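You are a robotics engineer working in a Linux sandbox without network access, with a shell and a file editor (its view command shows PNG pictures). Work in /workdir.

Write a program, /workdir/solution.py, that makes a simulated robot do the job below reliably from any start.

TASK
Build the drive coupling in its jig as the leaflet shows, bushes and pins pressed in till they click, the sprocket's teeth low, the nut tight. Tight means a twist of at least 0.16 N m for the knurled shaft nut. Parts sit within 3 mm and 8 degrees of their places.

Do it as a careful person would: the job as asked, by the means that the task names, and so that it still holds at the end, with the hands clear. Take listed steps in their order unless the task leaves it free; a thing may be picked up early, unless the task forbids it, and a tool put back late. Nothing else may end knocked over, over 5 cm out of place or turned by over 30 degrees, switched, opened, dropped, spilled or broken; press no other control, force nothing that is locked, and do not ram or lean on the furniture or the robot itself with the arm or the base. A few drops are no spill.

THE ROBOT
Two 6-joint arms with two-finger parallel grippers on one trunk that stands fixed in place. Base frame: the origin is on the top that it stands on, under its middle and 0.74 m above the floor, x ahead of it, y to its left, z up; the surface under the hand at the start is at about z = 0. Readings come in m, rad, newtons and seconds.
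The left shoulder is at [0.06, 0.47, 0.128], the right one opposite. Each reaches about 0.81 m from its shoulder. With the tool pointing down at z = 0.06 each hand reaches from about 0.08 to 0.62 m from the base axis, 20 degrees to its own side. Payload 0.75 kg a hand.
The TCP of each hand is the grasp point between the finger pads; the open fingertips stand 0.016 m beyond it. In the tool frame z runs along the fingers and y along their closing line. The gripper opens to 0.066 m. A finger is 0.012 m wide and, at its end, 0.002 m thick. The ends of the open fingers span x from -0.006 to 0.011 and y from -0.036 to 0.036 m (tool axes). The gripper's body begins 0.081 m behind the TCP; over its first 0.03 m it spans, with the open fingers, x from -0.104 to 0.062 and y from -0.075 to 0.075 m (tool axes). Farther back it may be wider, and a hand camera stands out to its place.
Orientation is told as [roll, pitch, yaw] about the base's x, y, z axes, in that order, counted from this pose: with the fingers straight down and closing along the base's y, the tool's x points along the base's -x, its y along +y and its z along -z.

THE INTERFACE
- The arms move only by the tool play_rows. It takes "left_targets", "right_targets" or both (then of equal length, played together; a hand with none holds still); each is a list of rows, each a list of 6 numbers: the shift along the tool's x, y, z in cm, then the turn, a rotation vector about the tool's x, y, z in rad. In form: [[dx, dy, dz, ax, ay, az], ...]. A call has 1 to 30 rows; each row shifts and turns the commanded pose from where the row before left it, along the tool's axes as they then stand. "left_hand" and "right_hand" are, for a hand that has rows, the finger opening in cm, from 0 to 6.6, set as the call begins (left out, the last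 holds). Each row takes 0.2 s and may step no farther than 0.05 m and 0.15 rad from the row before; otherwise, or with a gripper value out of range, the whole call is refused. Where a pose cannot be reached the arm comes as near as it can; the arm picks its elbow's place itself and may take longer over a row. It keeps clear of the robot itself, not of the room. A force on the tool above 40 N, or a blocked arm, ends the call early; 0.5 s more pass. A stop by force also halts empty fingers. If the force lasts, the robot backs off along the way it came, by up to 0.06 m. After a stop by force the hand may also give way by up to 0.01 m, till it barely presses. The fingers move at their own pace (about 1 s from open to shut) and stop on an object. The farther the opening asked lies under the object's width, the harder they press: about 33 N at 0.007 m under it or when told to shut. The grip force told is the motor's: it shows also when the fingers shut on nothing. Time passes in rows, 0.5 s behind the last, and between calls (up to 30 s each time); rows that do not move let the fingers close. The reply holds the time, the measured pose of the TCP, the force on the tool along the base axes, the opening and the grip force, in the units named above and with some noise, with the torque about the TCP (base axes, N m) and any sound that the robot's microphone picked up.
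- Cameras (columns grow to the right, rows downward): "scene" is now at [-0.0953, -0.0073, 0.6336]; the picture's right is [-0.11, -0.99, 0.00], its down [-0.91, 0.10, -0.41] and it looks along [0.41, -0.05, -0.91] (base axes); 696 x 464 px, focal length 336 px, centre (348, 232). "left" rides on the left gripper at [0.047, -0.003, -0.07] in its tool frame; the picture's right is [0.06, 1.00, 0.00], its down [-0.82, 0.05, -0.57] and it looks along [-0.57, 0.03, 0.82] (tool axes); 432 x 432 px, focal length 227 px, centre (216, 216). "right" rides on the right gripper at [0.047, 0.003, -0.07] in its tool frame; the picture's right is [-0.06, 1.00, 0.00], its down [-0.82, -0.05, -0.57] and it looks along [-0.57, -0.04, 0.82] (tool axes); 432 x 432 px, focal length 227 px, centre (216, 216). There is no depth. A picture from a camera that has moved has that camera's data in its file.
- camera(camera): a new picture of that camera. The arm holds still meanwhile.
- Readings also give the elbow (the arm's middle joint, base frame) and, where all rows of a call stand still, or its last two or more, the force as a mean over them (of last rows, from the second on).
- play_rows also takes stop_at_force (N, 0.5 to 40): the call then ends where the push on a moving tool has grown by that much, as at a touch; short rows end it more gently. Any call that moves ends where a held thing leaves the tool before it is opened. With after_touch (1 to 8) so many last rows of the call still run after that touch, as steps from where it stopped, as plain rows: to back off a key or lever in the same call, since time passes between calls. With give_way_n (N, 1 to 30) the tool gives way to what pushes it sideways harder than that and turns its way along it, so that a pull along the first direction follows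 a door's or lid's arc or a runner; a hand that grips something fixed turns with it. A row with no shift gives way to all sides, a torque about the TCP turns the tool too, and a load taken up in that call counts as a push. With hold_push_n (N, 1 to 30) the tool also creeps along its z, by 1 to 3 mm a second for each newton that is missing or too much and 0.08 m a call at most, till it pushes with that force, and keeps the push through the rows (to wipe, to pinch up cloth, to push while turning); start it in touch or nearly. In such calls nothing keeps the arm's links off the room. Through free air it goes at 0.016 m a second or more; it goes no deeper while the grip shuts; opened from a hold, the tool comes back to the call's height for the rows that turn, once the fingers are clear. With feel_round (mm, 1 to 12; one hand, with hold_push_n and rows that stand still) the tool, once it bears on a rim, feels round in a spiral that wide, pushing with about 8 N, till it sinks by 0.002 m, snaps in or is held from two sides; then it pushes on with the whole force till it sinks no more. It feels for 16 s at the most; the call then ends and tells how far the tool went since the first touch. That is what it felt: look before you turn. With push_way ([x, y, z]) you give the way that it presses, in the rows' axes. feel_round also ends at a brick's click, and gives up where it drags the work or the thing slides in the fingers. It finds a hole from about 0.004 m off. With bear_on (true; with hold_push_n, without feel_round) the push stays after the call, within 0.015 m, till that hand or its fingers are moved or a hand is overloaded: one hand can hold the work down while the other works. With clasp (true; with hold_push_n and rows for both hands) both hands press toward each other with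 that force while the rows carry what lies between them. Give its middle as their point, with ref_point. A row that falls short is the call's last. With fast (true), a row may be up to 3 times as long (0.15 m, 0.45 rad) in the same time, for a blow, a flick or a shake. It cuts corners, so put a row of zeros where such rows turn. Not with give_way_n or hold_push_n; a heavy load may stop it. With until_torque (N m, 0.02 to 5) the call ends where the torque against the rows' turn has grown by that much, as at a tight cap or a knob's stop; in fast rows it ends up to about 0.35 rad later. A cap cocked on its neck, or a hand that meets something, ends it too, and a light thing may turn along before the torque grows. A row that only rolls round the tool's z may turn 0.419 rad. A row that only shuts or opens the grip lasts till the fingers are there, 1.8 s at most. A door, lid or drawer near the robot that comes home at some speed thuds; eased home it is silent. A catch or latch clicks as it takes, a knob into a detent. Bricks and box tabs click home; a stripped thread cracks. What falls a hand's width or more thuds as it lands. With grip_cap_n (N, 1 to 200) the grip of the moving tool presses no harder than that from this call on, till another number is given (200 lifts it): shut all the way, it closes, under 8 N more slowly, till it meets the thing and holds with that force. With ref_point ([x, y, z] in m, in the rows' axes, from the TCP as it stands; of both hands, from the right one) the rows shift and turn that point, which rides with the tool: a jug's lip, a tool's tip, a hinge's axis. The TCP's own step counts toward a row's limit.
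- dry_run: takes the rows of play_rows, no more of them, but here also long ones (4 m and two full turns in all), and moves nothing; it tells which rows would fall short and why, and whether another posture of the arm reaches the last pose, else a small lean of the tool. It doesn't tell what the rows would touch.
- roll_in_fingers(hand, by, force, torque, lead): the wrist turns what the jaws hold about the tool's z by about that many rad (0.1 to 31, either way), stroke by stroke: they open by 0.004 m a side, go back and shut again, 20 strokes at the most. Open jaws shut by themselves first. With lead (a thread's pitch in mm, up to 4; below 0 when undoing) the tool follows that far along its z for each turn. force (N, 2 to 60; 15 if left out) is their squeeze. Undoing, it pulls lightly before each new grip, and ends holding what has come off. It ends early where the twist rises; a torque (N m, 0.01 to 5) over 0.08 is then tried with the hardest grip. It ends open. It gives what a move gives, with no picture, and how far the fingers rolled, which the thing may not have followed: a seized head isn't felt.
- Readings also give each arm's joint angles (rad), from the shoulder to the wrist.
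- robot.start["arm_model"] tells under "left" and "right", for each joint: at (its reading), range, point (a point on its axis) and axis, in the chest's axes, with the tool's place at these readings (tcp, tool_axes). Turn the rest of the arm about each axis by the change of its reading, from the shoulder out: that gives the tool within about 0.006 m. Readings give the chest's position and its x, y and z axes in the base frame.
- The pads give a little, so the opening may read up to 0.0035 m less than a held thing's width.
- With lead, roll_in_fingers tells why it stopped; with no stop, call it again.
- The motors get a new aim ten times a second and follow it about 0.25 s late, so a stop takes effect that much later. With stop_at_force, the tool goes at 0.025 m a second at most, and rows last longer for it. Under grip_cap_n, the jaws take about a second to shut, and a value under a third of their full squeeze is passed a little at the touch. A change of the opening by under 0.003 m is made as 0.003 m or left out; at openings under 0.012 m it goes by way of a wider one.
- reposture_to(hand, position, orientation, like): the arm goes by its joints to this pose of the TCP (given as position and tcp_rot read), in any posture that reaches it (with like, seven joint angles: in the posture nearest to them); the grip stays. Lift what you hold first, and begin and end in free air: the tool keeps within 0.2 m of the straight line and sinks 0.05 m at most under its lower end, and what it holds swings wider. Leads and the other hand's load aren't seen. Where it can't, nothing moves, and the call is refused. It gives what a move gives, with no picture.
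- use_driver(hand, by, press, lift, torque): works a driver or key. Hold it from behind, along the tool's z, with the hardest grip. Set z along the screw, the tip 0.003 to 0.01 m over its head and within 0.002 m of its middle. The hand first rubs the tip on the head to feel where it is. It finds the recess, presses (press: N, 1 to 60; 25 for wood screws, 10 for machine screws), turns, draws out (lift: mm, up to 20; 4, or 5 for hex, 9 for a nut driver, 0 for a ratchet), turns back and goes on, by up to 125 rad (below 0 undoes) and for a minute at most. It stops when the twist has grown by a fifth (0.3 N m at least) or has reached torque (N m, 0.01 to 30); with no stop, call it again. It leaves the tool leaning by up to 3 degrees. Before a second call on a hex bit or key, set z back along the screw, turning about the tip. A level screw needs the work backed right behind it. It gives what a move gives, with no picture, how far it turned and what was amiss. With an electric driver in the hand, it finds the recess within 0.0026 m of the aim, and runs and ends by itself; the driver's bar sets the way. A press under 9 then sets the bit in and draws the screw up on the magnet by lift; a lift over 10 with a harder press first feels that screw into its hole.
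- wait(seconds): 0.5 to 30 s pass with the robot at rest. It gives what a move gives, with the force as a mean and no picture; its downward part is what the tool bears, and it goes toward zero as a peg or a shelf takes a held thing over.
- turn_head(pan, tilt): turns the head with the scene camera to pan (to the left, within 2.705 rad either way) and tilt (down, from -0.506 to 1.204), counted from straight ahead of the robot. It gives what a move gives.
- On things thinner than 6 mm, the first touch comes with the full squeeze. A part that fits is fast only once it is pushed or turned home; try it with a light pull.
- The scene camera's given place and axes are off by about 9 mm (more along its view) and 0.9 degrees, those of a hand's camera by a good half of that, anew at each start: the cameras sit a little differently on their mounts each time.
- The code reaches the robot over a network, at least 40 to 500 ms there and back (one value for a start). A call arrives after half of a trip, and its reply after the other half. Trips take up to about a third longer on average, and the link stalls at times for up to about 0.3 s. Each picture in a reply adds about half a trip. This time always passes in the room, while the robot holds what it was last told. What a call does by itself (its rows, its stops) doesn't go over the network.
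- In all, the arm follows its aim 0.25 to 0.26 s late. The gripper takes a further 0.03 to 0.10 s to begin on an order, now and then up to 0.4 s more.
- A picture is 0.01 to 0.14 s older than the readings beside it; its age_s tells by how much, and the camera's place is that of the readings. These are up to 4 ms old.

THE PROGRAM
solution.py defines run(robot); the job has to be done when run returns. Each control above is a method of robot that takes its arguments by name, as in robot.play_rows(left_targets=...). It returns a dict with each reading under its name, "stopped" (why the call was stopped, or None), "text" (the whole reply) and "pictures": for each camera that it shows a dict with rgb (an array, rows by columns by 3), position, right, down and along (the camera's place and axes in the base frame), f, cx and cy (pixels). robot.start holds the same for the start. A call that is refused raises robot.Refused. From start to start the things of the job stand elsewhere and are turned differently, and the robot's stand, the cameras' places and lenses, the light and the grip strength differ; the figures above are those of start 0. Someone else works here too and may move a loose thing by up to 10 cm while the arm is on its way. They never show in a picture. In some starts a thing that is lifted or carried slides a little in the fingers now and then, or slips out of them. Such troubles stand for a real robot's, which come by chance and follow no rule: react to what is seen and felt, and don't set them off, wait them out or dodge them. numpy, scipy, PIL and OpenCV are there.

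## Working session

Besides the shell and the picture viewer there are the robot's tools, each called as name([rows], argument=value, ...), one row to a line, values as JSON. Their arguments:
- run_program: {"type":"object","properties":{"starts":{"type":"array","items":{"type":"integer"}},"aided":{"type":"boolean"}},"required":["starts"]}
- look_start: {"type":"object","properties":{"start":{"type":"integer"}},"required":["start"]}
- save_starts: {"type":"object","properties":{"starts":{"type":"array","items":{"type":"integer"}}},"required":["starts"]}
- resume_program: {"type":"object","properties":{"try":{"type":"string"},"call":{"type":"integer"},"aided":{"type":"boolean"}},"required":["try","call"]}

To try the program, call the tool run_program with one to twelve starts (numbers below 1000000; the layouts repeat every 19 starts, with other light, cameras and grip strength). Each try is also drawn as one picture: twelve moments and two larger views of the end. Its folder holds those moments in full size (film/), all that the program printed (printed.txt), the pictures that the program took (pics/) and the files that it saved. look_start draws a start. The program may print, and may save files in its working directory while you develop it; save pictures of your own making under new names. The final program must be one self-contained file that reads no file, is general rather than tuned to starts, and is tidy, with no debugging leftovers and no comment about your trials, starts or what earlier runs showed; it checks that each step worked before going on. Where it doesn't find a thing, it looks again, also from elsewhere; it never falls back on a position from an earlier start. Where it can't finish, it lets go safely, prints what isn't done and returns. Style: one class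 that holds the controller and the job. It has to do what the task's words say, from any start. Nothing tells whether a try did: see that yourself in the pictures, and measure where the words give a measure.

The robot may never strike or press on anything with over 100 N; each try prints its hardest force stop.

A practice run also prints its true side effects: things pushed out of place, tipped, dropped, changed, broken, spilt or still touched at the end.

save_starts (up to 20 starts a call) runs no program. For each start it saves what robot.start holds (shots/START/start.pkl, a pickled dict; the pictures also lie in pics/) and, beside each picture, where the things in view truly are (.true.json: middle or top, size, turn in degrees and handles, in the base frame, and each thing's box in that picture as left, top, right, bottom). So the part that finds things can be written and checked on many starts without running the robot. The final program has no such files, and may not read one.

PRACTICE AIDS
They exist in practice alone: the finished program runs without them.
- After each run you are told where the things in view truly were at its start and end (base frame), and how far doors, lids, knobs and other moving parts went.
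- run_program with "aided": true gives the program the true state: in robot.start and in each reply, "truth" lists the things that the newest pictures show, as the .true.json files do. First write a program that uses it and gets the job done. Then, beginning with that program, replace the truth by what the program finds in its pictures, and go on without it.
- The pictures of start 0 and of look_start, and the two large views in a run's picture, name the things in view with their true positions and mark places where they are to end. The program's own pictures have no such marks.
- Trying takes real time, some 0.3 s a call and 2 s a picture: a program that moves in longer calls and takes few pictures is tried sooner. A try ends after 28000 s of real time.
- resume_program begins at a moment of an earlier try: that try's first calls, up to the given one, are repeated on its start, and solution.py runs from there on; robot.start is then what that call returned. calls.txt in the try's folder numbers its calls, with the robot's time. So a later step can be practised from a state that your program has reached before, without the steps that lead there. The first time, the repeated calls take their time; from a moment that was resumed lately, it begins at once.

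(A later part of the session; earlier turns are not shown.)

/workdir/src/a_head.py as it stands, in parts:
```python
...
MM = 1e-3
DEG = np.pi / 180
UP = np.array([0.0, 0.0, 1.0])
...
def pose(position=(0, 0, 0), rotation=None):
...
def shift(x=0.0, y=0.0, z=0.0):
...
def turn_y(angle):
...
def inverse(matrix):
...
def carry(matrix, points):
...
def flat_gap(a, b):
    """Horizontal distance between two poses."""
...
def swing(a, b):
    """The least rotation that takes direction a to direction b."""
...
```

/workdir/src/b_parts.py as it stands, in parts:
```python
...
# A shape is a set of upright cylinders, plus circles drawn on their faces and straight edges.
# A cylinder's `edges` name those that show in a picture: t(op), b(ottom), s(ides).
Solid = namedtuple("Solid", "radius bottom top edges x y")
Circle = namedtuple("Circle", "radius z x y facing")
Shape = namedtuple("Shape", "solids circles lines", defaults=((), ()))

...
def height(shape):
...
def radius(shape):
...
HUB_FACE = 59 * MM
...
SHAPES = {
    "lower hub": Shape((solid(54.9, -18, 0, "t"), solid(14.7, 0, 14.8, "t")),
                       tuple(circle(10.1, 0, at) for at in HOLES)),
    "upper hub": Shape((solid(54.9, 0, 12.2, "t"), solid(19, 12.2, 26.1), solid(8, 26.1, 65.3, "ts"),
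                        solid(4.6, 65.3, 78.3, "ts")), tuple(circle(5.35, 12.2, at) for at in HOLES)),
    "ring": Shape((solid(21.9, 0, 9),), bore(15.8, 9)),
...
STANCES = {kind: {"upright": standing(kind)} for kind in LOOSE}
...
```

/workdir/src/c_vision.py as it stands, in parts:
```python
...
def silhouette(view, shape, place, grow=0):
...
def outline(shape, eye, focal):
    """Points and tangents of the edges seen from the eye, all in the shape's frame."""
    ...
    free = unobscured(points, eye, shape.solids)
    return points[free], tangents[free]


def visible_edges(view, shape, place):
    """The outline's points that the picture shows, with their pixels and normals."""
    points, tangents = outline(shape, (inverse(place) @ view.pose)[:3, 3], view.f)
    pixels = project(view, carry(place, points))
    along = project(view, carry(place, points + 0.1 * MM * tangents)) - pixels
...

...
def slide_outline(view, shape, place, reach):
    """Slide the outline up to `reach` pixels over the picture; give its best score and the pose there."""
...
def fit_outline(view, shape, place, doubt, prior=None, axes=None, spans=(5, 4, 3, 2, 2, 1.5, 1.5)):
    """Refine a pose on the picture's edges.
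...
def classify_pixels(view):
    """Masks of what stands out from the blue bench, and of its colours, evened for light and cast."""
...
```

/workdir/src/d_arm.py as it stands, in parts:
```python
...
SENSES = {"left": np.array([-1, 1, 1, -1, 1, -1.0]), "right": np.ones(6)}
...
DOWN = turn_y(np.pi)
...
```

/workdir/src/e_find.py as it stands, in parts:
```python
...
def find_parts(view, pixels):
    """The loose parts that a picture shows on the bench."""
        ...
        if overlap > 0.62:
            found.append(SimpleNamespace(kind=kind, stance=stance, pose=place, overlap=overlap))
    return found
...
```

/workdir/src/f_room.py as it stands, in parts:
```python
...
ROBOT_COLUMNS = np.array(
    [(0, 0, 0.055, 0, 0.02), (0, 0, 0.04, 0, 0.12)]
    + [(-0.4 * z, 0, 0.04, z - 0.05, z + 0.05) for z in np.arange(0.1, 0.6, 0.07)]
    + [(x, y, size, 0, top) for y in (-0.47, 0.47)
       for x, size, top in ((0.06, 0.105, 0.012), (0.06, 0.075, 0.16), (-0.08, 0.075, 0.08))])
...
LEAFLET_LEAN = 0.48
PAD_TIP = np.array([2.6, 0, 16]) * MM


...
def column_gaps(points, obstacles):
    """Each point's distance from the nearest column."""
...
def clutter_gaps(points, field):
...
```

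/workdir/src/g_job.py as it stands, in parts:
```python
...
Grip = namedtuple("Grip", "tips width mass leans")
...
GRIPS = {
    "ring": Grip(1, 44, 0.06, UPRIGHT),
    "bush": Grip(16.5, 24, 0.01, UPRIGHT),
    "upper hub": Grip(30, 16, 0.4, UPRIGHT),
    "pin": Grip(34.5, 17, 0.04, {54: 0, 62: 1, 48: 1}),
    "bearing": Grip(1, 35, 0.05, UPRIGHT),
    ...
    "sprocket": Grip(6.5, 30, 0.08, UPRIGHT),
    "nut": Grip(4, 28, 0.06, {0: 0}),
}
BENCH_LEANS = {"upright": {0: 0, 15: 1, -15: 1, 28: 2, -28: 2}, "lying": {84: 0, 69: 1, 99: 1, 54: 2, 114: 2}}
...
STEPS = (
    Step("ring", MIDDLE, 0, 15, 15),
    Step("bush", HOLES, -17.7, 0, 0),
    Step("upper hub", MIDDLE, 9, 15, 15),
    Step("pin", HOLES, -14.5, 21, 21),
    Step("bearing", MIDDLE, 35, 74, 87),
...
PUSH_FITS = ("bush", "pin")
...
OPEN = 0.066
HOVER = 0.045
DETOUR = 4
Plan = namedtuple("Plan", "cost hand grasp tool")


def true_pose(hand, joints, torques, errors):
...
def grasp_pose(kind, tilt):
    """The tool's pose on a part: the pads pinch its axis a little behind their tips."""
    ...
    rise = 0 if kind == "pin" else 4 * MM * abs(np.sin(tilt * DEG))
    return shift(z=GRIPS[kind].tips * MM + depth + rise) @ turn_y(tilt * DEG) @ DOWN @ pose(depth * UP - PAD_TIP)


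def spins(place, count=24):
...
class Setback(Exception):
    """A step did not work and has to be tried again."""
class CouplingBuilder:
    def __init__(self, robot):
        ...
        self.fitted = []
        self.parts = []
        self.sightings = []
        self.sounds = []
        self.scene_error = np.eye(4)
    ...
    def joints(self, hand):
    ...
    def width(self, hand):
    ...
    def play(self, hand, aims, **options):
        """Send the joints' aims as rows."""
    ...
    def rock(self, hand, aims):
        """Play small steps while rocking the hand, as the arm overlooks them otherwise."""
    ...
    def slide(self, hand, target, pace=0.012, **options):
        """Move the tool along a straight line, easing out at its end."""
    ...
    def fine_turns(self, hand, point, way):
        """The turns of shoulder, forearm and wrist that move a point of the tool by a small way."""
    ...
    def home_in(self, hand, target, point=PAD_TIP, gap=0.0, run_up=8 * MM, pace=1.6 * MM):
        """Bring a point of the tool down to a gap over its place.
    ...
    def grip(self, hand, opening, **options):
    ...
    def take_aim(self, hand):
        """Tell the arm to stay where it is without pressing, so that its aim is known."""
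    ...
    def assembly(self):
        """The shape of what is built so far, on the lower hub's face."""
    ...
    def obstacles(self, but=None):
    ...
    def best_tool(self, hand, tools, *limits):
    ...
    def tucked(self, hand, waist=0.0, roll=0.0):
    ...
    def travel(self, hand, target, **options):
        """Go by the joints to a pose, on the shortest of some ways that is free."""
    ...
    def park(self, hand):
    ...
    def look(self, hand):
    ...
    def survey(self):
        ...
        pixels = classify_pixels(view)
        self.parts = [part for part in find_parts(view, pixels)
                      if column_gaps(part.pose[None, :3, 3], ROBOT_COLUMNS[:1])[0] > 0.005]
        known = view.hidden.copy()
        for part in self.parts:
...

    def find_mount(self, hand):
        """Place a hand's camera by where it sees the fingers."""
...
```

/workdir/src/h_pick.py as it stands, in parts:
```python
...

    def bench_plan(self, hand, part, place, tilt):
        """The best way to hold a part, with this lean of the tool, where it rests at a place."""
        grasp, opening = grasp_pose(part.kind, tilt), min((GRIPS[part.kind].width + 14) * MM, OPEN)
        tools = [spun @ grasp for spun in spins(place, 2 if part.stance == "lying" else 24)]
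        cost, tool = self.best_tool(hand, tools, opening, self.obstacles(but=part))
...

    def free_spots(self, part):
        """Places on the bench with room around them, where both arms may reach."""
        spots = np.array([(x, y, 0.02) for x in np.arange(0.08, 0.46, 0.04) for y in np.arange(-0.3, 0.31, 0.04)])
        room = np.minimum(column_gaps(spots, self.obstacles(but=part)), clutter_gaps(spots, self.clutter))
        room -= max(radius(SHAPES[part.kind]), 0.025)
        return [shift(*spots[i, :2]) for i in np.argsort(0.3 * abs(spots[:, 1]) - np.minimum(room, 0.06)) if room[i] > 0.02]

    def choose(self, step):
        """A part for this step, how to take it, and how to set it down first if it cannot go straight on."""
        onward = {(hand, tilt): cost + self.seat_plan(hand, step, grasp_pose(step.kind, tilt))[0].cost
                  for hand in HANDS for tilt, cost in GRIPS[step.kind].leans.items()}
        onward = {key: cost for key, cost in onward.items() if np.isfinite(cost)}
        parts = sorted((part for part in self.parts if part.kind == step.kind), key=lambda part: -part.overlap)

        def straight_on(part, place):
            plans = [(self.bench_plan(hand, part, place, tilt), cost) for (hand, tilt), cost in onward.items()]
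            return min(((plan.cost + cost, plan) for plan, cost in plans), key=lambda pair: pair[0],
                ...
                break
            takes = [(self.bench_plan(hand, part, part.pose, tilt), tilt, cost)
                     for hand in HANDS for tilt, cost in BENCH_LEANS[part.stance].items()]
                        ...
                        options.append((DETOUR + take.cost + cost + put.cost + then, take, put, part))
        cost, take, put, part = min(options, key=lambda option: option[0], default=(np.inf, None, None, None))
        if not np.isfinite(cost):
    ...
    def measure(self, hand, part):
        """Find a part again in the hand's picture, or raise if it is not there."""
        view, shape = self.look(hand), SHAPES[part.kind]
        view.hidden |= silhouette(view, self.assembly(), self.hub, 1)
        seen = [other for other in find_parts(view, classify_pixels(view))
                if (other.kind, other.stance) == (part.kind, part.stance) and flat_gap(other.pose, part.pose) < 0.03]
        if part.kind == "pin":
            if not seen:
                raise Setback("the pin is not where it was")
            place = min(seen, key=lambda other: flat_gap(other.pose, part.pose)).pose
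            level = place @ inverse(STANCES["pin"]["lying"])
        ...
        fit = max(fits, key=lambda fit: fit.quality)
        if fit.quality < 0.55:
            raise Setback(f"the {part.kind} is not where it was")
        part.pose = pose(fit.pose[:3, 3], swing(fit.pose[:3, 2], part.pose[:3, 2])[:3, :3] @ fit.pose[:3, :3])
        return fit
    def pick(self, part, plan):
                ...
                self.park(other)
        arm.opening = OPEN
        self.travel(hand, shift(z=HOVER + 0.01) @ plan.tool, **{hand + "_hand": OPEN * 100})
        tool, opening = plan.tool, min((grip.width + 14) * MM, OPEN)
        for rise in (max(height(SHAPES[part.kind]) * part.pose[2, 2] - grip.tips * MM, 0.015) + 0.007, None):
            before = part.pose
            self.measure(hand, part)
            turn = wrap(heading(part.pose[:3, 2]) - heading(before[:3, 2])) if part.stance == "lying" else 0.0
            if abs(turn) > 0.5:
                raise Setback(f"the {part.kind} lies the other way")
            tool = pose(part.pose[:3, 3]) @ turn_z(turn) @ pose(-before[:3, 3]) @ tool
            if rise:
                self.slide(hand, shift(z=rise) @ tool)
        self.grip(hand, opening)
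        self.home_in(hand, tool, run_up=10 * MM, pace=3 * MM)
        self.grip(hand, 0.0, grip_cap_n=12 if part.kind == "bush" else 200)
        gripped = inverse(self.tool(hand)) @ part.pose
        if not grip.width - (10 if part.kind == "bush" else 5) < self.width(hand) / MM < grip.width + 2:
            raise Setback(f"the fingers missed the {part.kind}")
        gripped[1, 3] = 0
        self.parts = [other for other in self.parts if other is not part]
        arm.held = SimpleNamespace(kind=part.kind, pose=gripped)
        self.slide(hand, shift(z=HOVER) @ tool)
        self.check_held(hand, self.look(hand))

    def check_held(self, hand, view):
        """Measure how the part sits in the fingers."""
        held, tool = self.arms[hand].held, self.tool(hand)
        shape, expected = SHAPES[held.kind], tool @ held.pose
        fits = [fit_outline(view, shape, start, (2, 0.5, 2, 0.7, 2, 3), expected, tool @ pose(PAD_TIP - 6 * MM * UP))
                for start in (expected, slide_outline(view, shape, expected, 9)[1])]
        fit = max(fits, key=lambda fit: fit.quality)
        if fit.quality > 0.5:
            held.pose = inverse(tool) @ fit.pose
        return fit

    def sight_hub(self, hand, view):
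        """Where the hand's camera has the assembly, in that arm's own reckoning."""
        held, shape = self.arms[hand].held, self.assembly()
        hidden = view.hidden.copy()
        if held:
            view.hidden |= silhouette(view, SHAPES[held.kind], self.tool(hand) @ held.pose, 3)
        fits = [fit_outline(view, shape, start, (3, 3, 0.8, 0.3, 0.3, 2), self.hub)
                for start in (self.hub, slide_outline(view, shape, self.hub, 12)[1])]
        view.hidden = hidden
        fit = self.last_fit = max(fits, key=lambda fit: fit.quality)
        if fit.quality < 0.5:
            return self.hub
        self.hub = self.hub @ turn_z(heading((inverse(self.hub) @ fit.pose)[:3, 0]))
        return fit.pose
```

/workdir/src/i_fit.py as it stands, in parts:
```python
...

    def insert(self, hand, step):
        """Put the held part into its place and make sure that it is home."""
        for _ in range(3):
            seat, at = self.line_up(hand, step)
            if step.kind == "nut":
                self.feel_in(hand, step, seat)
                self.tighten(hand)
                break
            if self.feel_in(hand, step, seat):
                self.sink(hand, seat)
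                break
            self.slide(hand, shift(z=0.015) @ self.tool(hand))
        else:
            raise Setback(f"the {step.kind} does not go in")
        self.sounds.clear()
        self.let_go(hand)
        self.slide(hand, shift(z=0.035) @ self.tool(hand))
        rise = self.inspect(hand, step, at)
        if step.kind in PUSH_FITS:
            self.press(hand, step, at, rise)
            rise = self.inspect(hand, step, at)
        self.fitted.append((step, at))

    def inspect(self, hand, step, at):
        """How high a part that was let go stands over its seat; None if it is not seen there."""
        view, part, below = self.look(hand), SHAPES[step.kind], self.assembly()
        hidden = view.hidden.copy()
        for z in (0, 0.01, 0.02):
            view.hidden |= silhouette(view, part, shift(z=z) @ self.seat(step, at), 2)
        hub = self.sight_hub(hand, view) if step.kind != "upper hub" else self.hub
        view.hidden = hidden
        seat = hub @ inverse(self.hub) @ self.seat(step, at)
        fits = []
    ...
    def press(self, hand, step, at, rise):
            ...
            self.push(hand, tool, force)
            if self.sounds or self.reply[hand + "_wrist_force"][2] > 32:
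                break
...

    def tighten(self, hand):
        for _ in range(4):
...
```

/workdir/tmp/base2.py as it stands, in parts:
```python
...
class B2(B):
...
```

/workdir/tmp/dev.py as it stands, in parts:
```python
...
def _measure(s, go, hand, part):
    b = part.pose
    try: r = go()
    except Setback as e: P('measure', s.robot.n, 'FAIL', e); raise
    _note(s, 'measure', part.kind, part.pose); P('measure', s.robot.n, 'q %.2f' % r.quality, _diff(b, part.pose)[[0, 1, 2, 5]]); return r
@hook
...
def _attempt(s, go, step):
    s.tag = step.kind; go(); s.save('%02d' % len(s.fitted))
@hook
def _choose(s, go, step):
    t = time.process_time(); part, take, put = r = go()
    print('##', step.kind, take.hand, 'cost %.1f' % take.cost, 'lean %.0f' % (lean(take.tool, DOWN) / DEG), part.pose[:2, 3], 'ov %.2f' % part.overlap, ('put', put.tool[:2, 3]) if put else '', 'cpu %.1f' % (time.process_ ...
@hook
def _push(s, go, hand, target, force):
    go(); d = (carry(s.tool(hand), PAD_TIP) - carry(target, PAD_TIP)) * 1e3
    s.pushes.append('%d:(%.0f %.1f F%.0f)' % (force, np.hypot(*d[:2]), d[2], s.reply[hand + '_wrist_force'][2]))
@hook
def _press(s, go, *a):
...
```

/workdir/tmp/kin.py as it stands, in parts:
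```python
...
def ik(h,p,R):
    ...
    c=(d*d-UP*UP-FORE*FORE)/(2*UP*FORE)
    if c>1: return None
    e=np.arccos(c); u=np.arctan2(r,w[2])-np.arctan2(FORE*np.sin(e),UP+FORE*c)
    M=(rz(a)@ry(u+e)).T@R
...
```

View /workdir/tmp/a.png

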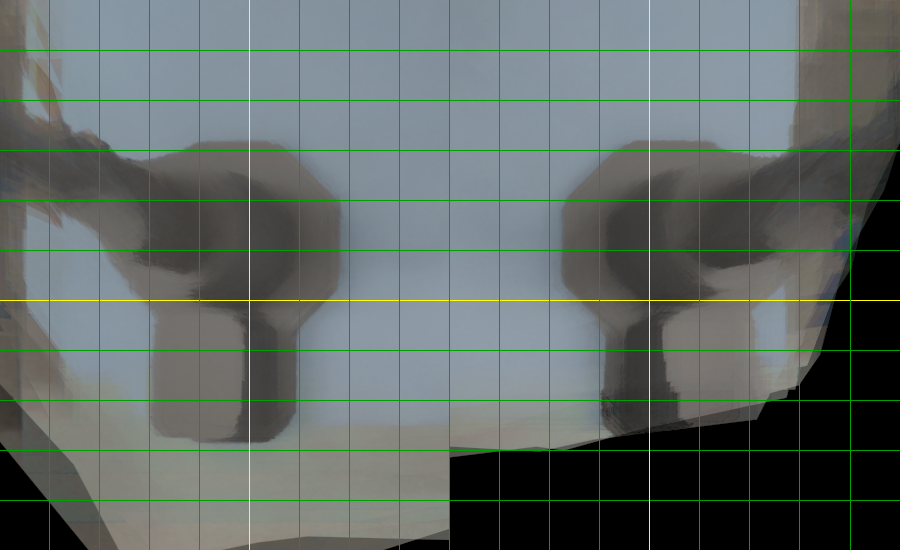

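```bash
cd /workdir && cp -r src tmp/src_c3 && cat > tmp/e1.py <<'E'
exec(open('/workdir/tmp/ed.py').read())
# squash
sub('b_parts.py','''# A cylinder's `edges` name those that show in a picture: t(op), b(ottom), s(ides).
''','''# A cylinder's `edges` name those that show in a picture: t(op), b(ottom), s(ides).
# `squash` scales a soft shape along its y.
''')
sub('b_parts.py','"solids circles lines", defaults=((), ()))','"solids circles lines squash", defaults=((), (), 1.0))')
sub('c_vision.py','''    points, tangents = outline(shape, (inverse(place) @ view.pose)[:3, 3], view.f)
''','''    scale = np.array([1, shape.squash, 1])
    points, tangents = scale * outline(shape, (inverse(place) @ view.pose)[:3, 3] / scale, view.f)
''')
sub('c_vision.py','''    return points[free], tangents[free]
''','''    return np.array([points[free], tangents[free]])
''')
sub('g_job.py','-17.7','-17.2');sub('g_job.py','-14.5','-13.3')
sub('g_job.py','"nut": Grip(4, 28,','"nut": Grip(1.5, 28,')
sub('g_job.py','''    return shift(z=GRIPS[kind].tips * MM + depth + rise) @ turn_y(tilt * DEG) @ DOWN @ pose(depth * UP - PAD_TIP)
''','''    tip = ROLL_TIP if kind == "nut" else PAD_TIP
    return shift(z=GRIPS[kind].tips * MM + depth + rise) @ turn_y(tilt * DEG) @ DOWN @ pose(depth * UP - tip)
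''')
sub('f_room.py','''PAD_TIP = np.array([2.6, 0, 16]) * MM
''','''
# Between the fingertips: the middle of the pads, and the spot that the hand rolls about.
PAD_TIP = np.array([2.6, 0, 16]) * MM
ROLL_TIP = np.array([-1.0, 0, 16]) * MM
''')
sub('g_job.py','''        self.parts = []
''','''        self.parts = []
        self.misses = []
''')
sub('g_job.py','''        self.parts = [part for part in find_parts(view, pixels)
                      if column_gaps(part.pose[None, :3, 3], ROBOT_COLUMNS[:1])[0] > 0.005]
        known''','''        self.note_parts(find_parts(view, pixels))
        known''')
sub('g_job.py','''    def find_mount(self, hand):''','''    def note_parts(self, seen):
        """List the parts just seen, and keep in mind as many of the earlier ones as are missing."""
        def missed(part):
            return sum(other.kind == part.kind and flat_gap(other.pose, part.pose) < 0.02 for other in self.misses)

        seen = [part for part in seen if column_gaps(part.pose[None, :3, 3], ROBOT_COLUMNS[:1])[0] > 0.005]
        earlier = [part for part in self.parts if all(flat_gap(part.pose, other.pose) > 0.025 for other in seen)]
        self.parts = sorted(seen, key=lambda part: missed(part) - part.overlap)
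        for part in self.parts:
            part.doubt = missed(part)
        for part in earlier:
            needed = sum(len(self.free_places(step)) for step in STEPS if step.kind == part.kind)
            if len(self.candidates(part.kind)) < needed:
                self.parts.append(part)

    def candidates(self, kind):
        return [part for part in self.parts if part.kind == kind and part.doubt < 2]

    def bench_view(self, hand):
        """A hand's picture without the jig, and the loose parts in it."""
        view = self.look(hand)
        view.hidden |= silhouette(view, self.assembly(), self.hub, 1)
        return view, find_parts(view, classify_pixels(view))

    def search(self, kind):
        """Look over the bench with the hands' cameras till a part of this kind shows."""
        for hand, side in zip(HANDS, (1, -1)):
            for x, y in LOOKOUTS:
                tools = [place @ turn_y(tilt * DEG) @ DOWN @ shift(0.02, 0, -0.13)
                         for place in spins(shift(x, side * y), 12) for tilt in (0, -20)]
                cost, tool = self.best_tool(hand, tools, OPEN + 0.02, self.obstacles(), 0.01)
                if cost < 5:
                    self.travel(hand, tool)
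                    self.note_parts([part for part in self.bench_view(hand)[1] if part.kind == kind
                                     and part.overlap > 0.7 and flat_gap(part.pose, shift(x, side * y)) < 0.17])
                    if self.candidates(kind):
                        return
            self.park(hand)

    def find_mount(self, hand):''')
sub('g_job.py','''DETOUR = 4
''','''DETOUR = 4
LOOKOUTS = ((0.12, 0.32), (0.08, 0.16), (0.2, 0.04), (0.28, 0.16), (0.44, 0.05), (0.44, 0.22), (0.28, 0.32),
            (0.44, 0.4), (0.28, 0.48), (0.42, 0.56), (-0.04, 0.28))
''')
sub('e_find.py','pose=place, overlap=overlap))','pose=place, overlap=overlap, doubt=0))')

# picking
sub('h_pick.py','''    def bench_plan(self, hand, part, place, tilt):
        """The best way to hold a part, with this lean of the tool, where it rests at a place."""
        grasp, opening = grasp_pose(part.kind, tilt), min((GRIPS[part.kind].width + 14) * MM, OPEN)
''','''    def bench_plan(self, hand, part, place, grasp):
        """The best way to hold a part with this grasp where it rests at a place."""
        opening = min((GRIPS[part.kind].width + 14) * MM, OPEN)
''')
between('h_pick.py','    def free_spots','    def choose','''    def free_spots(self, part):
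        """Poses for a part to rest in, with room around them, where both arms may reach."""
        spots = np.array([(x, y, 0.02) for x in np.arange(0.08, 0.46, 0.04) for y in np.arange(-0.3, 0.31, 0.04)])
        room = np.minimum(column_gaps(spots, self.obstacles(but=part)), clutter_gaps(spots, self.clutter))
        room -= max(radius(SHAPES[part.kind]), 0.025)
        best = np.argsort(0.3 * abs(spots[:, 1]) - np.minimum(room, 0.06))
        return [place @ STANCES[part.kind][part.stance] for spot in spots[best][room[best] > 0.02][:25]
                for place in spins(shift(*spot[:2]), 12 if part.stance == "lying" else 1)]

''')
sub('h_pick.py','''        parts = sorted((part for part in self.parts if part.kind == step.kind), key=lambda part: -part.overlap)
''','''        parts = self.candidates(step.kind)
''')
sub('h_pick.py','''(self.bench_plan(hand, part, place, tilt), cost) for (hand, tilt), cost in onward.items()]''','''(self.bench_plan(hand, part, place, grasp_pose(step.kind, tilt)), cost + 5 * part.doubt)
                     for (hand, tilt), cost in onward.items()]''')
between('h_pick.py','            takes = [(self','        cost, take, put, part = min','''            takes = [(self.bench_plan(hand, part, part.pose, grasp_pose(step.kind, tilt)), cost)
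                     for hand in HANDS for tilt, cost in BENCH_LEANS[part.stance].items()]
            takes = sorted((take for take in takes if np.isfinite(take[0].cost)), key=lambda t: t[0].cost + t[1])[:3]
            for place in self.free_spots(part) if takes else ():
                then = straight_on(part, place)[0]
                for take, cost in takes if np.isfinite(then) else ():
                    put = self.bench_plan(take.hand, part, place, take.grasp)
                    options.append((DETOUR + take.cost + cost + put.cost + then, take, put, part))
''')
sub('h_pick.py','''        view, shape = self.look(hand), SHAPES[part.kind]
        view.hidden |= silhouette(view, self.assembly(), self.hub, 1)
        seen = [other for other in find_parts(view, classify_pixels(view))
                if (other.kind''','''        (view, seen), shape = self.bench_view(hand), SHAPES[part.kind]
        seen = [other for other in seen
                if (other.kind''')
sub('h_pick.py','''        arm.opening = OPEN
        self.travel(hand, shift(z=HOVER + 0.01)''','''        self.parts.remove(part)
        self.misses.append(part)
        self.parts.append(part)
        arm.opening = OPEN
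        self.travel(hand, shift(z=HOVER + 0.01)''') if 0 else None
between('h_pick.py','        self.grip(hand, opening)\n','    def sight_hub','''        self.grip(hand, opening)
        self.home_in(hand, tool, run_up=10 * MM, pace=3 * MM)
        self.grip(hand, 0.0)
        if not self.holds(hand, part.kind):
            raise Setback(f"the fingers missed the {part.kind}")
        gripped = inverse(self.tool(hand)) @ (part.pose if part.kind == "upper hub" else tool @ inverse(plan.grasp))
        gripped[1, 3] = 0
        self.parts = [other for other in self.parts if other is not part]
        arm.held = SimpleNamespace(kind=part.kind, stance=part.stance, pose=gripped)
        self.slide(hand, shift(z=HOVER) @ tool)
        self.check_held(hand, self.look(hand))

    def holds(self, hand, kind):
        """Whether the fingers stand as far apart as that part is wide; a bush gives."""
        return -(14 if kind == "bush" else 5) < self.width(hand) / MM - GRIPS[kind].width < 2

    def check_held(self, hand, view):
        """Measure how the part sits in the fingers, where it may have slid or swung."""
        held, tool = self.arms[hand].held, self.tool(hand)
        if not self.holds(hand, held.kind):
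            raise Setback(f"the {held.kind} has slipped")
        shape, pinch = SHAPES[held.kind], tool @ pose(PAD_TIP - 6 * MM * UP)
        if held.kind == "bush":
            shape = shape._replace(squash=(self.width(hand) + MM) / (2 * radius(shape)))
        fits = []
        for angle in np.array([0, 10, -10, 20, -20, 30, -30, 42, -42]) * DEG:
            expected = pinch @ turn_y(angle) @ inverse(pinch) @ tool @ held.pose
            tries = [fit_outline(view, shape, start, (2, 0.5, 2, 0.7, 3, 3), expected, pinch)
                     for start in (expected, slide_outline(view, shape, expected, 12)[1])]
            fits += [(fit.quality - 0.1 * (angle != 0), fit) for fit in tries]
        score, fit = max(fits, key=lambda pair: pair[0])
        if score > 0.5:
            held.pose = inverse(tool) @ fit.pose
        return fit

''')
sub('h_pick.py','''            before = part.pose
            self.measure(hand, part)
''','''            before = part.pose
            if not self.measure(hand, part):
                self.parts = [other for other in self.parts if other is not part]
                self.misses.append(part)
                raise Setback(f"the {part.kind} is not where it was")
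''')
sub('h_pick.py','''                raise Setback("the pin is not where it was")
''','''                return None
''')
sub('h_pick.py','''        if fit.quality < 0.55:
            raise Setback(f"the {part.kind} is not where it was")
''','''        if fit.quality < 0.55:
            return None
''')
sub('h_pick.py','''hand's picture, or raise if it is not there."""''','''hand's picture; None if it is not there."""''')

# fitting
sub('i_fit.py','''        self.slide(hand, shift(z=HOVER) @ tool)

    # ---''','''        self.slide(hand, shift(z=HOVER) @ tool)

    def lift_clear(self, hand):
        """Raise the held part straight up, off the shaft if it is on it."""
        tool = self.tool(hand)
        foot = tool @ self.arms[hand].held.pose
        top = HUB_FACE + height(self.assembly()) if flat_gap(foot, self.hub) < 0.015 else 0.0
        self.slide(hand, shift(z=max(top + 0.012 - foot[2, 3], 0.025)) @ tool, pace=0.004)

    def put_back(self, hand):
        held = self.arms[hand].held
        self.lift_clear(hand)
        self.check_held(hand, self.look(hand))
        plans = [self.bench_plan(hand, held, place, inverse(held.pose)) for place in self.free_spots(held)]
        plans = [plan for plan in plans if np.isfinite(plan.cost)]
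        if not plans:
            raise Setback(f"there is no room to put the {held.kind} down")
        self.set_down(min(plans, key=lambda plan: plan.cost))

    # ---''')
between('i_fit.py','    def insert(','    def inspect','''    def insert(self, hand, step):
        """Put the held part into a place of its own, and tell which."""
        for _ in range(3):
            seat, at = self.line_up(hand, step)
            if step.kind == "nut":
                self.screw_on(hand, step, seat)
                return at
            if self.feel_in(hand, step, seat):
                self.sink(hand, seat)
                if self.rise(hand, seat) < min(9 * MM, 0.6 * (step.mouth - step.seat) * MM):
                    return at
            self.lift_clear(hand)
        raise Setback(f"the {step.kind} does not go in")

    def fit(self, hand, step):
        """Fit the held part and make sure that it is home."""
        self.sounds.clear()
        at = self.insert(hand, step)
        self.let_go(hand)
        self.slide(hand, shift(z=0.035) @ self.tool(hand))
        rise = self.inspect(hand, step, at)
        for _ in range(3 if step.kind in PUSH_FITS else 0):
            if self.clicked():
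                break
            self.press(hand, step, at, rise)
            rise = self.inspect(hand, step, at)
        self.fitted.append((step, at))

    def clicked(self):
        return any("snap" in sound or "click" in sound for sound in self.sounds)

''')
sub('i_fit.py','if self.sounds or self.reply','if self.clicked() or self.reply')
between('i_fit.py','    def tighten',None,'''    def screw_on(self, hand, step, seat):
        pass

    def attempt(self, step):
        self.survey()
        if not self.candidates(step.kind):
            self.search(step.kind)
            self.survey()
        part, take, put = self.choose(step)
        self.pick(part, take)
        if put:
            self.set_down(put)
        else:
            self.fit(take.hand, step)

    def recover(self):
        """Get the hands free after a setback, putting back what they still hold."""
        for hand, arm in self.arms.items():
            if abs(self.joints(hand) - self.tucked(hand)).max() > 0.1:
                self.take_aim(hand)
                if arm.held and self.holds(hand, arm.held.kind):
                    self.put_back(hand)
                else:
                    arm.held = None
                    self.grip(hand, min(self.width(hand) + 0.012, OPEN))
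                    self.slide(hand, shift(z=0.03) @ self.tool(hand))

    def build(self):
        self.prepare()
        troubled = False
        for step in STEPS:
            for _ in range(6 + 3 * len(step.places)):
                try:
                    if troubled:
                        self.recover()
                    troubled = False
                    self.attempt(step)
                except Setback as setback:
                    print(setback)
                    troubled = True
                if not self.free_places(step):
                    break
            else:
                raise Setback(f"the {step.kind} is not fitted")
        for hand in HANDS:
            self.park(hand)
''')
E
python3 tmp/e1.py && python3 - <<'E'
s=open('/workdir/tmp/dev.py').read()
s=s.replace("""    try: r = go()
    except Setback as e: P('measure', s.robot.n, 'FAIL', e); raise
""","""    r = go()
    if r is None: P('measure', s.robot.n, 'FAIL', b[:2, 3]); return
""")
s=s.replace("    s.tag = step.kind; go(); s.save('%02d' % len(s.fitted))","""    s.tag = step.kind; go(); s.save('%02d' % len(s.fitted))
@hook
def _fit(s, go, hand, step):
    go(); seat = s.seat(*s.fitted[-1]); t = [t for t in s.robot.truth if kd(t['name']) == step.kind]
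    if t: t = min(t, key=lambda t: np.hypot(*(t['centre'][:2] - seat[:2, 3]))); P('TRUE', t['centre'], t.get('tilt'))
@hook
def _search(s, go, kind):
    n = s.robot.n; go(); P('SEARCH', kind, n, s.robot.n, [p.pose[:2, 3] for p in s.candidates(kind)])
@hook
def _put_back(s, go, hand): P('PUT BACK', s.robot.n); go()""")
open('/workdir/tmp/dev.py','w').write(s)
E
cat > tmp/x6.py <<'E'

def screw_on(s, hand, step, seat):
    arm = s.arms[hand]; mouth = (step.mouth - step.seat) * MM
    foot, tool = arm.held.pose[:3, 3], shift(z=mouth) @ seat @ inverse(arm.held.pose)
    s.home_in(hand, tool, foot, gap=1.5 * MM)
    aim = arm.aim + s.fine_turns(hand, foot, (mouth - s.rise(hand, seat) - 4 * MM) * UP)
    s.rock(hand, np.linspace(arm.aim, aim, 9)[1:])
    def tell(tag):
        j = s.joints(hand); P(tag, s.robot.n, 'roll %.3f lag %.3f' % (j[5], j[5] - arm.aim[5]), 'tip', (carry(s.tool(hand), ROLL_TIP) - seat[:3, 3]) * 1e3, 'F', s.reply[hand + '_wrist_force'], 'T', s.reply[hand + '_wrist_torque'][2], 'w', s.width(hand), s.reply[hand + '_grasp_force'])
    def truth():
        s.look(hand); P('   true', [(t['centre'], t['yaw'], t.get('tilt')) for t in s.robot.truth if kd(t['name']) in ('nut',)])
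    def roll(to, **k):
        try: s.play(hand, [np.r_[arm.aim[:5], SENSES[hand][5] * to]], **k)
        except Setback as e: P(e); return True
    tell('set'); truth()
    stopped = 0
    for stroke in range(14):
        r = roll(2.8, until_torque=0.1); tell('fwd')
        if stroke < 1 or r: truth()
        if r: stopped += 1
        if stopped: break
        s.take_aim(hand); s.grip(hand, 0.04)
        roll(-2.8)
        now = s.tool(hand); target = pose(seat[:3, 3] + 7 * MM * UP, (swing(now[:3, 2], -UP) @ now)[:3, :3]) @ pose(-ROLL_TIP)
        s.slide(hand, shift(z=8 * MM) @ target); s.home_in(hand, target, ROLL_TIP, run_up=5 * MM)
        s.grip(hand, 0, grip_cap_n=12); tell('grip'); truth()
    for cap, n in ((12, 4), (20, 4), (200, 12)):
        if s.joints(hand)[5] * SENSES[hand][5] > 1.5:
            s.take_aim(hand); s.grip(hand, 0.04); roll(-1)
        s.grip(hand, 0, grip_cap_n=cap)
        for i in range(n):
            a = arm.aim + np.r_[np.zeros(5), SENSES[hand][5] * (0.04 if i < 4 else 0.15)]
            s.play(hand, [a, a, a]); tell('step%d' % cap)
        truth()
Dev.screw_on = screw_on
def run(robot):
    s = Dev(robot)
    try: s.build()
    except Exception: print(traceback.format_exc()[-450:])
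E
./mk.sh tmp/x6.py
```

```text
(no output)
```

run_program(starts=[0,2,3,5], aided=true)

```text
start 0: the program ran to its end; ended at 2018 s after 1145 calls; force stops 0; side effects: none; picture: runs/024_start0/film.png
truly, at the start (base frame, m): bronze thrust ring middle [0.465, 0.053, 0.005], turned -46.0 degrees; upper coupling hub middle [0.386, 0.205, 0.039], turned 179.0 degrees; ball bearing middle [0.175, 0.0, 0.006], turned 164.0 degrees; brass distance collar middle [0.106, -0.12, 0.007], turned -110.0 degrees; chain sprocket middle [0.265, -0.163, 0.008], turned 26.0 degrees; rubber bush middle [0.196, 0.239, 0.012], turned 93.0 degrees; drive pin middle [0.249, -0.271, 0.007], turned -180.0 degrees; rubber bush middle [0.211, 0.342, 0.012], turned 84.0 degrees; drive pin middle [0.401, -0.081, 0.007], turned 104.0 degrees; rubber bush middle [0.262, 0.311, 0.012], turned 134.0 degrees; drive pin middle [0.4, 0.062, 0.007], turned 35.0 degrees; rubber bush middle [0.201, 0.142, 0.012], turned 103.0 degrees; drive pin middle [0.315, -0.294, 0.007], turned -137.0 degrees; knurled shaft nut middle [0.309, -0.442, 0.008], turned -56.0 degrees; pin block middle [0.39, -0.24, 0.015], turned -90.0 degrees; lower coupling hub middle [0.31, 0.0, 0.043], turned -90.0 degrees
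truly, at the end (base frame, m): upper coupling hub middle [0.31, 0.0, 0.106], turned 178.0 degrees; ball bearing middle [0.175, 0.0, 0.006], turned 164.0 degrees; brass distance collar middle [0.106, -0.12, 0.007], turned -110.0 degrees; chain sprocket middle [0.265, -0.163, 0.008], turned 26.0 degrees; drive pin middle [0.284, 0.027, 0.069], turned 152.0 degrees; drive pin middle [0.282, -0.026, 0.069], turned 152.0 degrees; drive pin middle [0.12, -0.056, 0.007], turned 179.0 degrees; drive pin middle [0.487, -0.046, 0.007], turned -85.0 degrees; knurled shaft nut middle [0.309, -0.442, 0.008], turned -56.0 degrees; pin block middle [0.39, -0.24, 0.015], turned -90.0 degrees; parts bin middle [0.59, 0.52, 0.063], turned -92.0 degrees; ear defenders middle [0.61, -0.5, 0.041], turned -20.0 degrees

start 2: the program ran to its end; ended at 1366 s after 664 calls; force stops 0; side effects: none; picture: runs/024_start2/film.png
truly, at the start (base frame, m): bronze thrust ring middle [0.317, 0.042, 0.005], turned 151.0 degrees; upper coupling hub middle [0.277, 0.433, 0.039], turned 49.0 degrees; ball bearing middle [0.319, 0.241, 0.006], turned 37.0 degrees; brass distance collar middle [0.291, -0.288, 0.007], turned -132.0 degrees; chain sprocket middle [0.103, -0.288, 0.008], turned 99.0 degrees; rubber bush middle [0.079, 0.213, 0.012], turned -134.0 degrees; drive pin middle [0.161, -0.118, 0.007], turned -72.0 degrees; rubber bush middle [0.099, 0.344, 0.012], turned -39.0 degrees; drive pin middle [0.176, -0.057, 0.007], turned 173.0 degrees; rubber bush middle [0.139, 0.203, 0.012], turned 156.0 degrees; drive pin middle [0.232, -0.156, 0.007], turned -48.0 degrees; rubber bush middle [0.049, 0.281, 0.012], turned 39.0 degrees; drive pin middle [0.185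, -0.208, 0.007], turned 6.0 degrees; knurled shaft nut middle [0.124, -0.17, 0.008], turned 86.0 degrees; lower coupling hub middle [0.21, 0.1, 0.043], turned -90.0 degrees; leaflet middle [0.503, 0.121, 0.133], turned -84.0 degrees
truly, at the end (base frame, m): upper coupling hub middle [0.21, 0.1, 0.106], turned -1.0 degrees; ball bearing middle [0.319, 0.241, 0.006], turned 37.0 degrees; brass distance collar middle [0.291, -0.288, 0.007], turned -132.0 degrees; chain sprocket middle [0.103, -0.288, 0.008], turned 99.0 degrees; drive pin middle [0.237, 0.073, 0.069], turned -58.0 degrees; drive pin middle [0.183, 0.073, 0.069], turned -66.0 degrees; drive pin middle [0.232, -0.156, 0.007], turned -48.0 degrees; drive pin middle [0.25, 0.136, 0.084], turned -1.0 degrees; knurled shaft nut middle [0.124, -0.17, 0.008], turned 86.0 degrees; ear defenders middle [0.51, -0.4, 0.041], turned -20.0 degrees; parts bin middle [0.49, 0.62, 0.063], turned -92.0 degrees; pin block middle [0.29, -0.14, 0.015], turned -90.0 degrees; lower coupling hub middle [0.21, 0.1, 0.043], turned -91.0 degrees; leaflet middle [0.503, 0.121, 0.133], turned -84.0 degrees

start 3: the program ran to its end; ended at 456 s after 182 calls; force stops 0; side effects: none; picture: runs/024_start3/film.png
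truly, at the start (base frame, m): bronze thrust ring middle [0.111, 0.197, 0.005], turned -108.0 degrees; upper coupling hub middle [0.332, 0.152, 0.039], turned 71.0 degrees; ball bearing middle [0.343, -0.187, 0.006], turned 82.0 degrees; brass distance collar middle [0.395, 0.038, 0.007], turned 166.0 degrees; chain sprocket middle [0.292, -0.444, 0.008], turned -24.0 degrees; rubber bush middle [0.212, -0.039, 0.012], turned 53.0 degrees; drive pin middle [0.335, -0.333, 0.007], turned -86.0 degrees; rubber bush middle [0.448, 0.008, 0.012], turned 88.0 degrees; drive pin middle [0.509, -0.305, 0.007], turned 38.0 degrees; rubber bush middle [0.216, 0.255, 0.012], turned 4.0 degrees; drive pin middle [0.255, -0.309, 0.007], turned 63.0 degrees; rubber bush middle [0.437, 0.207, 0.012], turned 65.0 degrees; drive pin middle [0.556, -0.381, 0.007], turned -5.0 degrees; knurled shaft nut middle [0.473, -0.09, 0.008], turned 108.0 degrees; lower coupling hub middle [0.36, -0.05, 0.043], turned -90.0 degrees; pin block middle [0.44, -0.29, 0.015], turned -90.0 degrees
truly, at the end (base frame, m): bronze thrust ring middle [0.129, 0.191, 0.005], turned -119.0 degrees; upper coupling hub middle [0.332, 0.152, 0.039], turned 71.0 degrees; ball bearing middle [0.343, -0.187, 0.006], turned 82.0 degrees; brass distance collar middle [0.395, 0.038, 0.007], turned 166.0 degrees; chain sprocket middle [0.292, -0.444, 0.008], turned -24.0 degrees; rubber bush middle [0.212, -0.039, 0.012], turned 53.0 degrees; drive pin middle [0.335, -0.333, 0.007], turned -86.0 degrees; rubber bush middle [0.448, 0.008, 0.012], turned 88.0 degrees; drive pin middle [0.509, -0.305, 0.007], turned 38.0 degrees; drive pin middle [0.255, -0.309, 0.007], turned 63.0 degrees; rubber bush middle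 [0.437, 0.207, 0.012], turned 65.0 degrees; drive pin middle [0.556, -0.381, 0.007], turned -5.0 degrees; knurled shaft nut middle [0.473, -0.09, 0.008], turned 108.0 degrees; lower coupling hub middle [0.36, -0.05, 0.043], turned -90.0 degrees; pin block middle [0.44, -0.29, 0.015], turned -90.0 degrees; ear defenders middle [0.66, -0.55, 0.041], turned -20.0 degrees

start 5: the program ran to its end; ended at 2447 s after 1147 calls; force stops 0; side effects: none; picture: runs/024_start5/film.png
truly, at the start (base frame, m): bronze thrust ring middle [0.104, 0.239, 0.005], turned -45.0 degrees; upper coupling hub middle [0.322, 0.255, 0.039], turned -55.0 degrees; ball bearing middle [0.436, 0.081, 0.006], turned -171.0 degrees; brass distance collar middle [0.412, -0.111, 0.007], turned -173.0 degrees; chain sprocket middle [0.166, -0.259, 0.008], turned -111.0 degrees; rubber bush middle [0.217, 0.028, 0.012], turned -60.0 degrees; drive pin middle [0.205, -0.147, 0.007], turned -34.0 degrees; rubber bush middle [0.23, 0.137, 0.012], turned 87.0 degrees; drive pin middle [0.237, -0.305, 0.007], turned -170.0 degrees; rubber bush middle [0.176, 0.356, 0.012], turned 163.0 degrees; drive pin middle [0.489, -0.322, 0.007], turned -79.0 degrees; rubber bush middle [0.119, 0.326, 0.012], turned -69.0 degrees; drive pin middle [0.274, -0.246, 0.007], turned -48.0 degrees; knurled shaft nut middle [0.438, -0.011, 0.008], turned 83.0 degrees; lower coupling hub middle [0.31, 0.0, 0.043], turned -90.0 degrees; pin block middle [0.39, -0.24, 0.015], turned -90.0 degrees
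truly, at the end (base frame, m): upper coupling hub middle [0.311, 0.0, 0.106], turned -89.0 degrees; ball bearing middle [0.436, 0.081, 0.006], turned -171.0 degrees; brass distance collar middle [0.412, -0.111, 0.007], turned -173.0 degrees; chain sprocket middle [0.166, -0.259, 0.008], turned -111.0 degrees; drive pin middle [0.283, 0.027, 0.069], turned 155.0 degrees; drive pin middle [0.237, -0.305, 0.007], turned -170.0 degrees; drive pin middle [0.337, 0.027, 0.069], turned -34.0 degrees; drive pin middle [0.284, -0.027, 0.069], turned -160.0 degrees; knurled shaft nut middle [0.438, -0.011, 0.008], turned 83.0 degrees; pin block middle [0.39, -0.24, 0.015], turned -90.0 degrees; parts bin middle [0.59, 0.52, 0.063], turned -92.0 degrees; ear defenders middle [0.61, -0.5, 0.041], turned -20.0 degrees
```

```bash
cd /workdir && cat > tmp/sum.py <<'E'
import sys,re,glob
def nums(s): return [float(x) for x in re.findall(r'-?\d+\.?\d*',s)]
for run in sorted(sum((glob.glob('/workdir/runs/'+a+'*') for a in sys.argv[1].split(',')),[])):
    W=int(sys.argv[2]) if len(sys.argv)>2 else 150
    print('=====',run.split('/')[-1]);head=None;fed='';last=None
    for l in open(run+'/out.txt'):
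        l=re.sub(r' +',' ',l.replace('np.float64','').replace('array','')).replace('[ ','[').replace('-0. ','0 ').replace('0. ','0 ').strip()
        w=l.split()
        if not w or re.match(r'^[~^ ]+$',l): continue
        k=w[0];show=True
        if k=='##': head=l[:62];continue
        if k=='==': fed=l;continue
        if k in('sight','mount'): show=float(w[3 if k=='sight' else 1])<.55 and k=='mount'
        elif k=='measure': show='FAIL' in l or (float(w[3])<.6 and 'pin' not in head) or max(map(abs,nums(l)[2:4]))>14
        elif k=='held': n=nums(l);show=n[1]<.5 or max(map(abs,n[2:5]))>3 or max(map(abs,n[5:7]))>4
        elif k=='hub': n=nums(l);show=n[1]<.55 or max(map(abs,n[2:5]))>2.5
        elif k=='grip': show=False
        elif k=='feel': show=int(w[2])>19 or nums(l.split('(')[-1])[2]>-2.2
        elif k=='sink': show=nums(l.split('(')[-1])[2]>(6.5 if 'bush' in head or 'pin' in head else 2.2)
        elif k=='inspect': show='None' in l or nums(l)[1]<.5 or nums(l)[2]>(7 if 'bush' in head or 'pin' in head else 2.2)
        elif k=='press': show='snap' not in l
        elif k=='TRUE': show=False
        elif 'heard: snap' in l and len(l)<40: show=False
        if show:
            if head and head!=last: print(head);last=head
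            print(' ',l[:W])
    print('  last',fed)
E
python3 tmp/sum.py 024_start3,024_start2
```

```text
===== 024_start2
  [41 play_rows] right hand out of reach, approached as far as the arm can: row 9 (row 9: the arm would meet the robot's body; short by 0.004 m and 0.03
## bush left cost 0.0 lean 0 [0.05 0.28] ov 0.76 cpu 0.4
  SEARCH bush 235 237 [([0.09, 0.34])]
## bush left cost 0.1 lean 15 [0.09 0.34] ov 0.89 cpu 4.4
  [242 play_rows] left hand out of reach, approached as far as the arm can: row 1 (row 1: the arm would meet the robot's body; short by 0.012 m and 0.01
  [246 play_rows] left hand out of reach, approached as far as the arm can: row 3 (row 3: the arm would meet the robot's body; short by 0.008 m and 0.0 
  [248 play_rows] left hand out of reach, approached as far as the arm can: row 1 (row 1: the arm would meet the robot's body; short by 0.003 m and 0.0 
  [250 play_rows] left hand out of reach, approached as far as the arm can: row 1 (row 1: the arm would meet the robot's body; short by 0.004 m and 0.0 
  sink 293 8 (2.9 2.2 15.6 F5) (1.9 3.0 15.5 F10) (1.9 2.8 15.5 F7) (1.9 2.5 15.5 F9) w 0.0225 lean 0.1
  held 296 q 0.88 [-5.5 0.2 -3.9 0.1 -17.3 0.3]
  feel 314 18 (1.1 -0.4 7.9 F0) (0.5 -0.2 6.0 F2) (0.4 -0.0 4.6 F2) (0.2 0.2 3.3 F1) w 0.0225 lean 3.8
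  the hand is held up
  PUT BACK 315
## pin right cost 1.0 lean 30 [0.18 -0.12] ov 0.76 cpu 0.5
  held 426 q 0.48 [-0.2 -0.5 0.2 0 0.2 0.8]
## pin left cost 1.0 lean 30 [0.22 -0.01] ov 0.80 cpu 0.2
  feel 578 11 (-0.3 -1.3 -0.3 F5) (0.2 -2.1 -0.4 F4) (-0.4 -2.6 -0.5 F6) (-1.0 -2.2 -0.5 F7) w 0.0154 lean 1.4
  held 581 q 0.74 [15.8 -0.1 16.3 -0.1 29.1 0.5]
  inspect 601 q 0.42 rise 5.4 [0.1 0 4.6 -0.9 0 0 ]
  press 616 7:(2 3.3 F2) 14:(1 2.4 F16) 20:(1 2.2 F22) 25:(1 2.1 F30) 29:(1 2.0 F33) 0:(1 2.7 F3) []
  inspect 617 q 0.49 rise -0.3 [0.3 -0.3 -0.4 -0.5 -0.1 0 ]
  press 634 []
  the hand is held up
## pin left cost 22.7 lean 0 [0.31 0.17] ov 0.79 ('put', ([0.1
  measure 641 FAIL [0.31 0.17]
  the pin is not where it was
## pin left cost 22.8 lean 15 [0.31 0.17] ov 0.81 ('put', ([0.
  measure 648 FAIL [0.31 0.17]
  the pin is not where it was
  no pin is in sight and in reach
  no pin is in sight and in reach
  no pin is in sight and in reach
  no pin is in sight and in reach
  no pin is in sight and in reach
  no pin is in sight and in reach
  no pin is in sight and in reach
  no pin is in sight and in reach
  no pin is in sight and in reach
  no pin is in sight and in reach
  no pin is in sight and in reach
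  no pin is in sight and in reach
  Traceback (most recent call last):
  File "solution.py", line 1595, in run
  try: s.build()
  File "solution.py", line 1438, in build
  raise Setback(f"the {step.kind} is not fitted")
  <run_path>.Setback: the pin is not fitted
  last == 08 call 549
===== 024_start3
## ring left cost 1.2 lean 15 [0.11 0.19] ov 0.78 cpu 5.3
  the fingers missed the ring
## ring left cost 1.2 lean 15 [0.12 0.19] ov 0.77 cpu 5.3
  the fingers missed the ring
## ring left cost 1.2 lean 15 [0.12 0.19] ov 0.77 cpu 5.2
  the fingers missed the ring
  the fingers missed the ring
## ring left cost 1.2 lean 15 [0.12 0.19] ov 0.78 cpu 5.2
  the fingers missed the ring
## ring left cost 1.2 lean 15 [0.12 0.19] ov 0.77 cpu 5.3
  the fingers missed the ring
## ring left cost 1.2 lean 15 [0.12 0.19] ov 0.77 cpu 5.2
  the fingers missed the ring
## ring left cost 1.2 lean 15 [0.12 0.19] ov 0.76 cpu 5.3
  the fingers missed the ring
## ring left cost 1.2 lean 15 [0.13 0.19] ov 0.77 cpu 4.9
  the fingers missed the ring
  Traceback (most recent call last):
  File "solution.py", line 1595, in run
  try: s.build()
  File "solution.py", line 1438, in build
  raise Setback(f"the {step.kind} is not fitted")
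  <run_path>.Setback: the ring is not fitted
  last 
```

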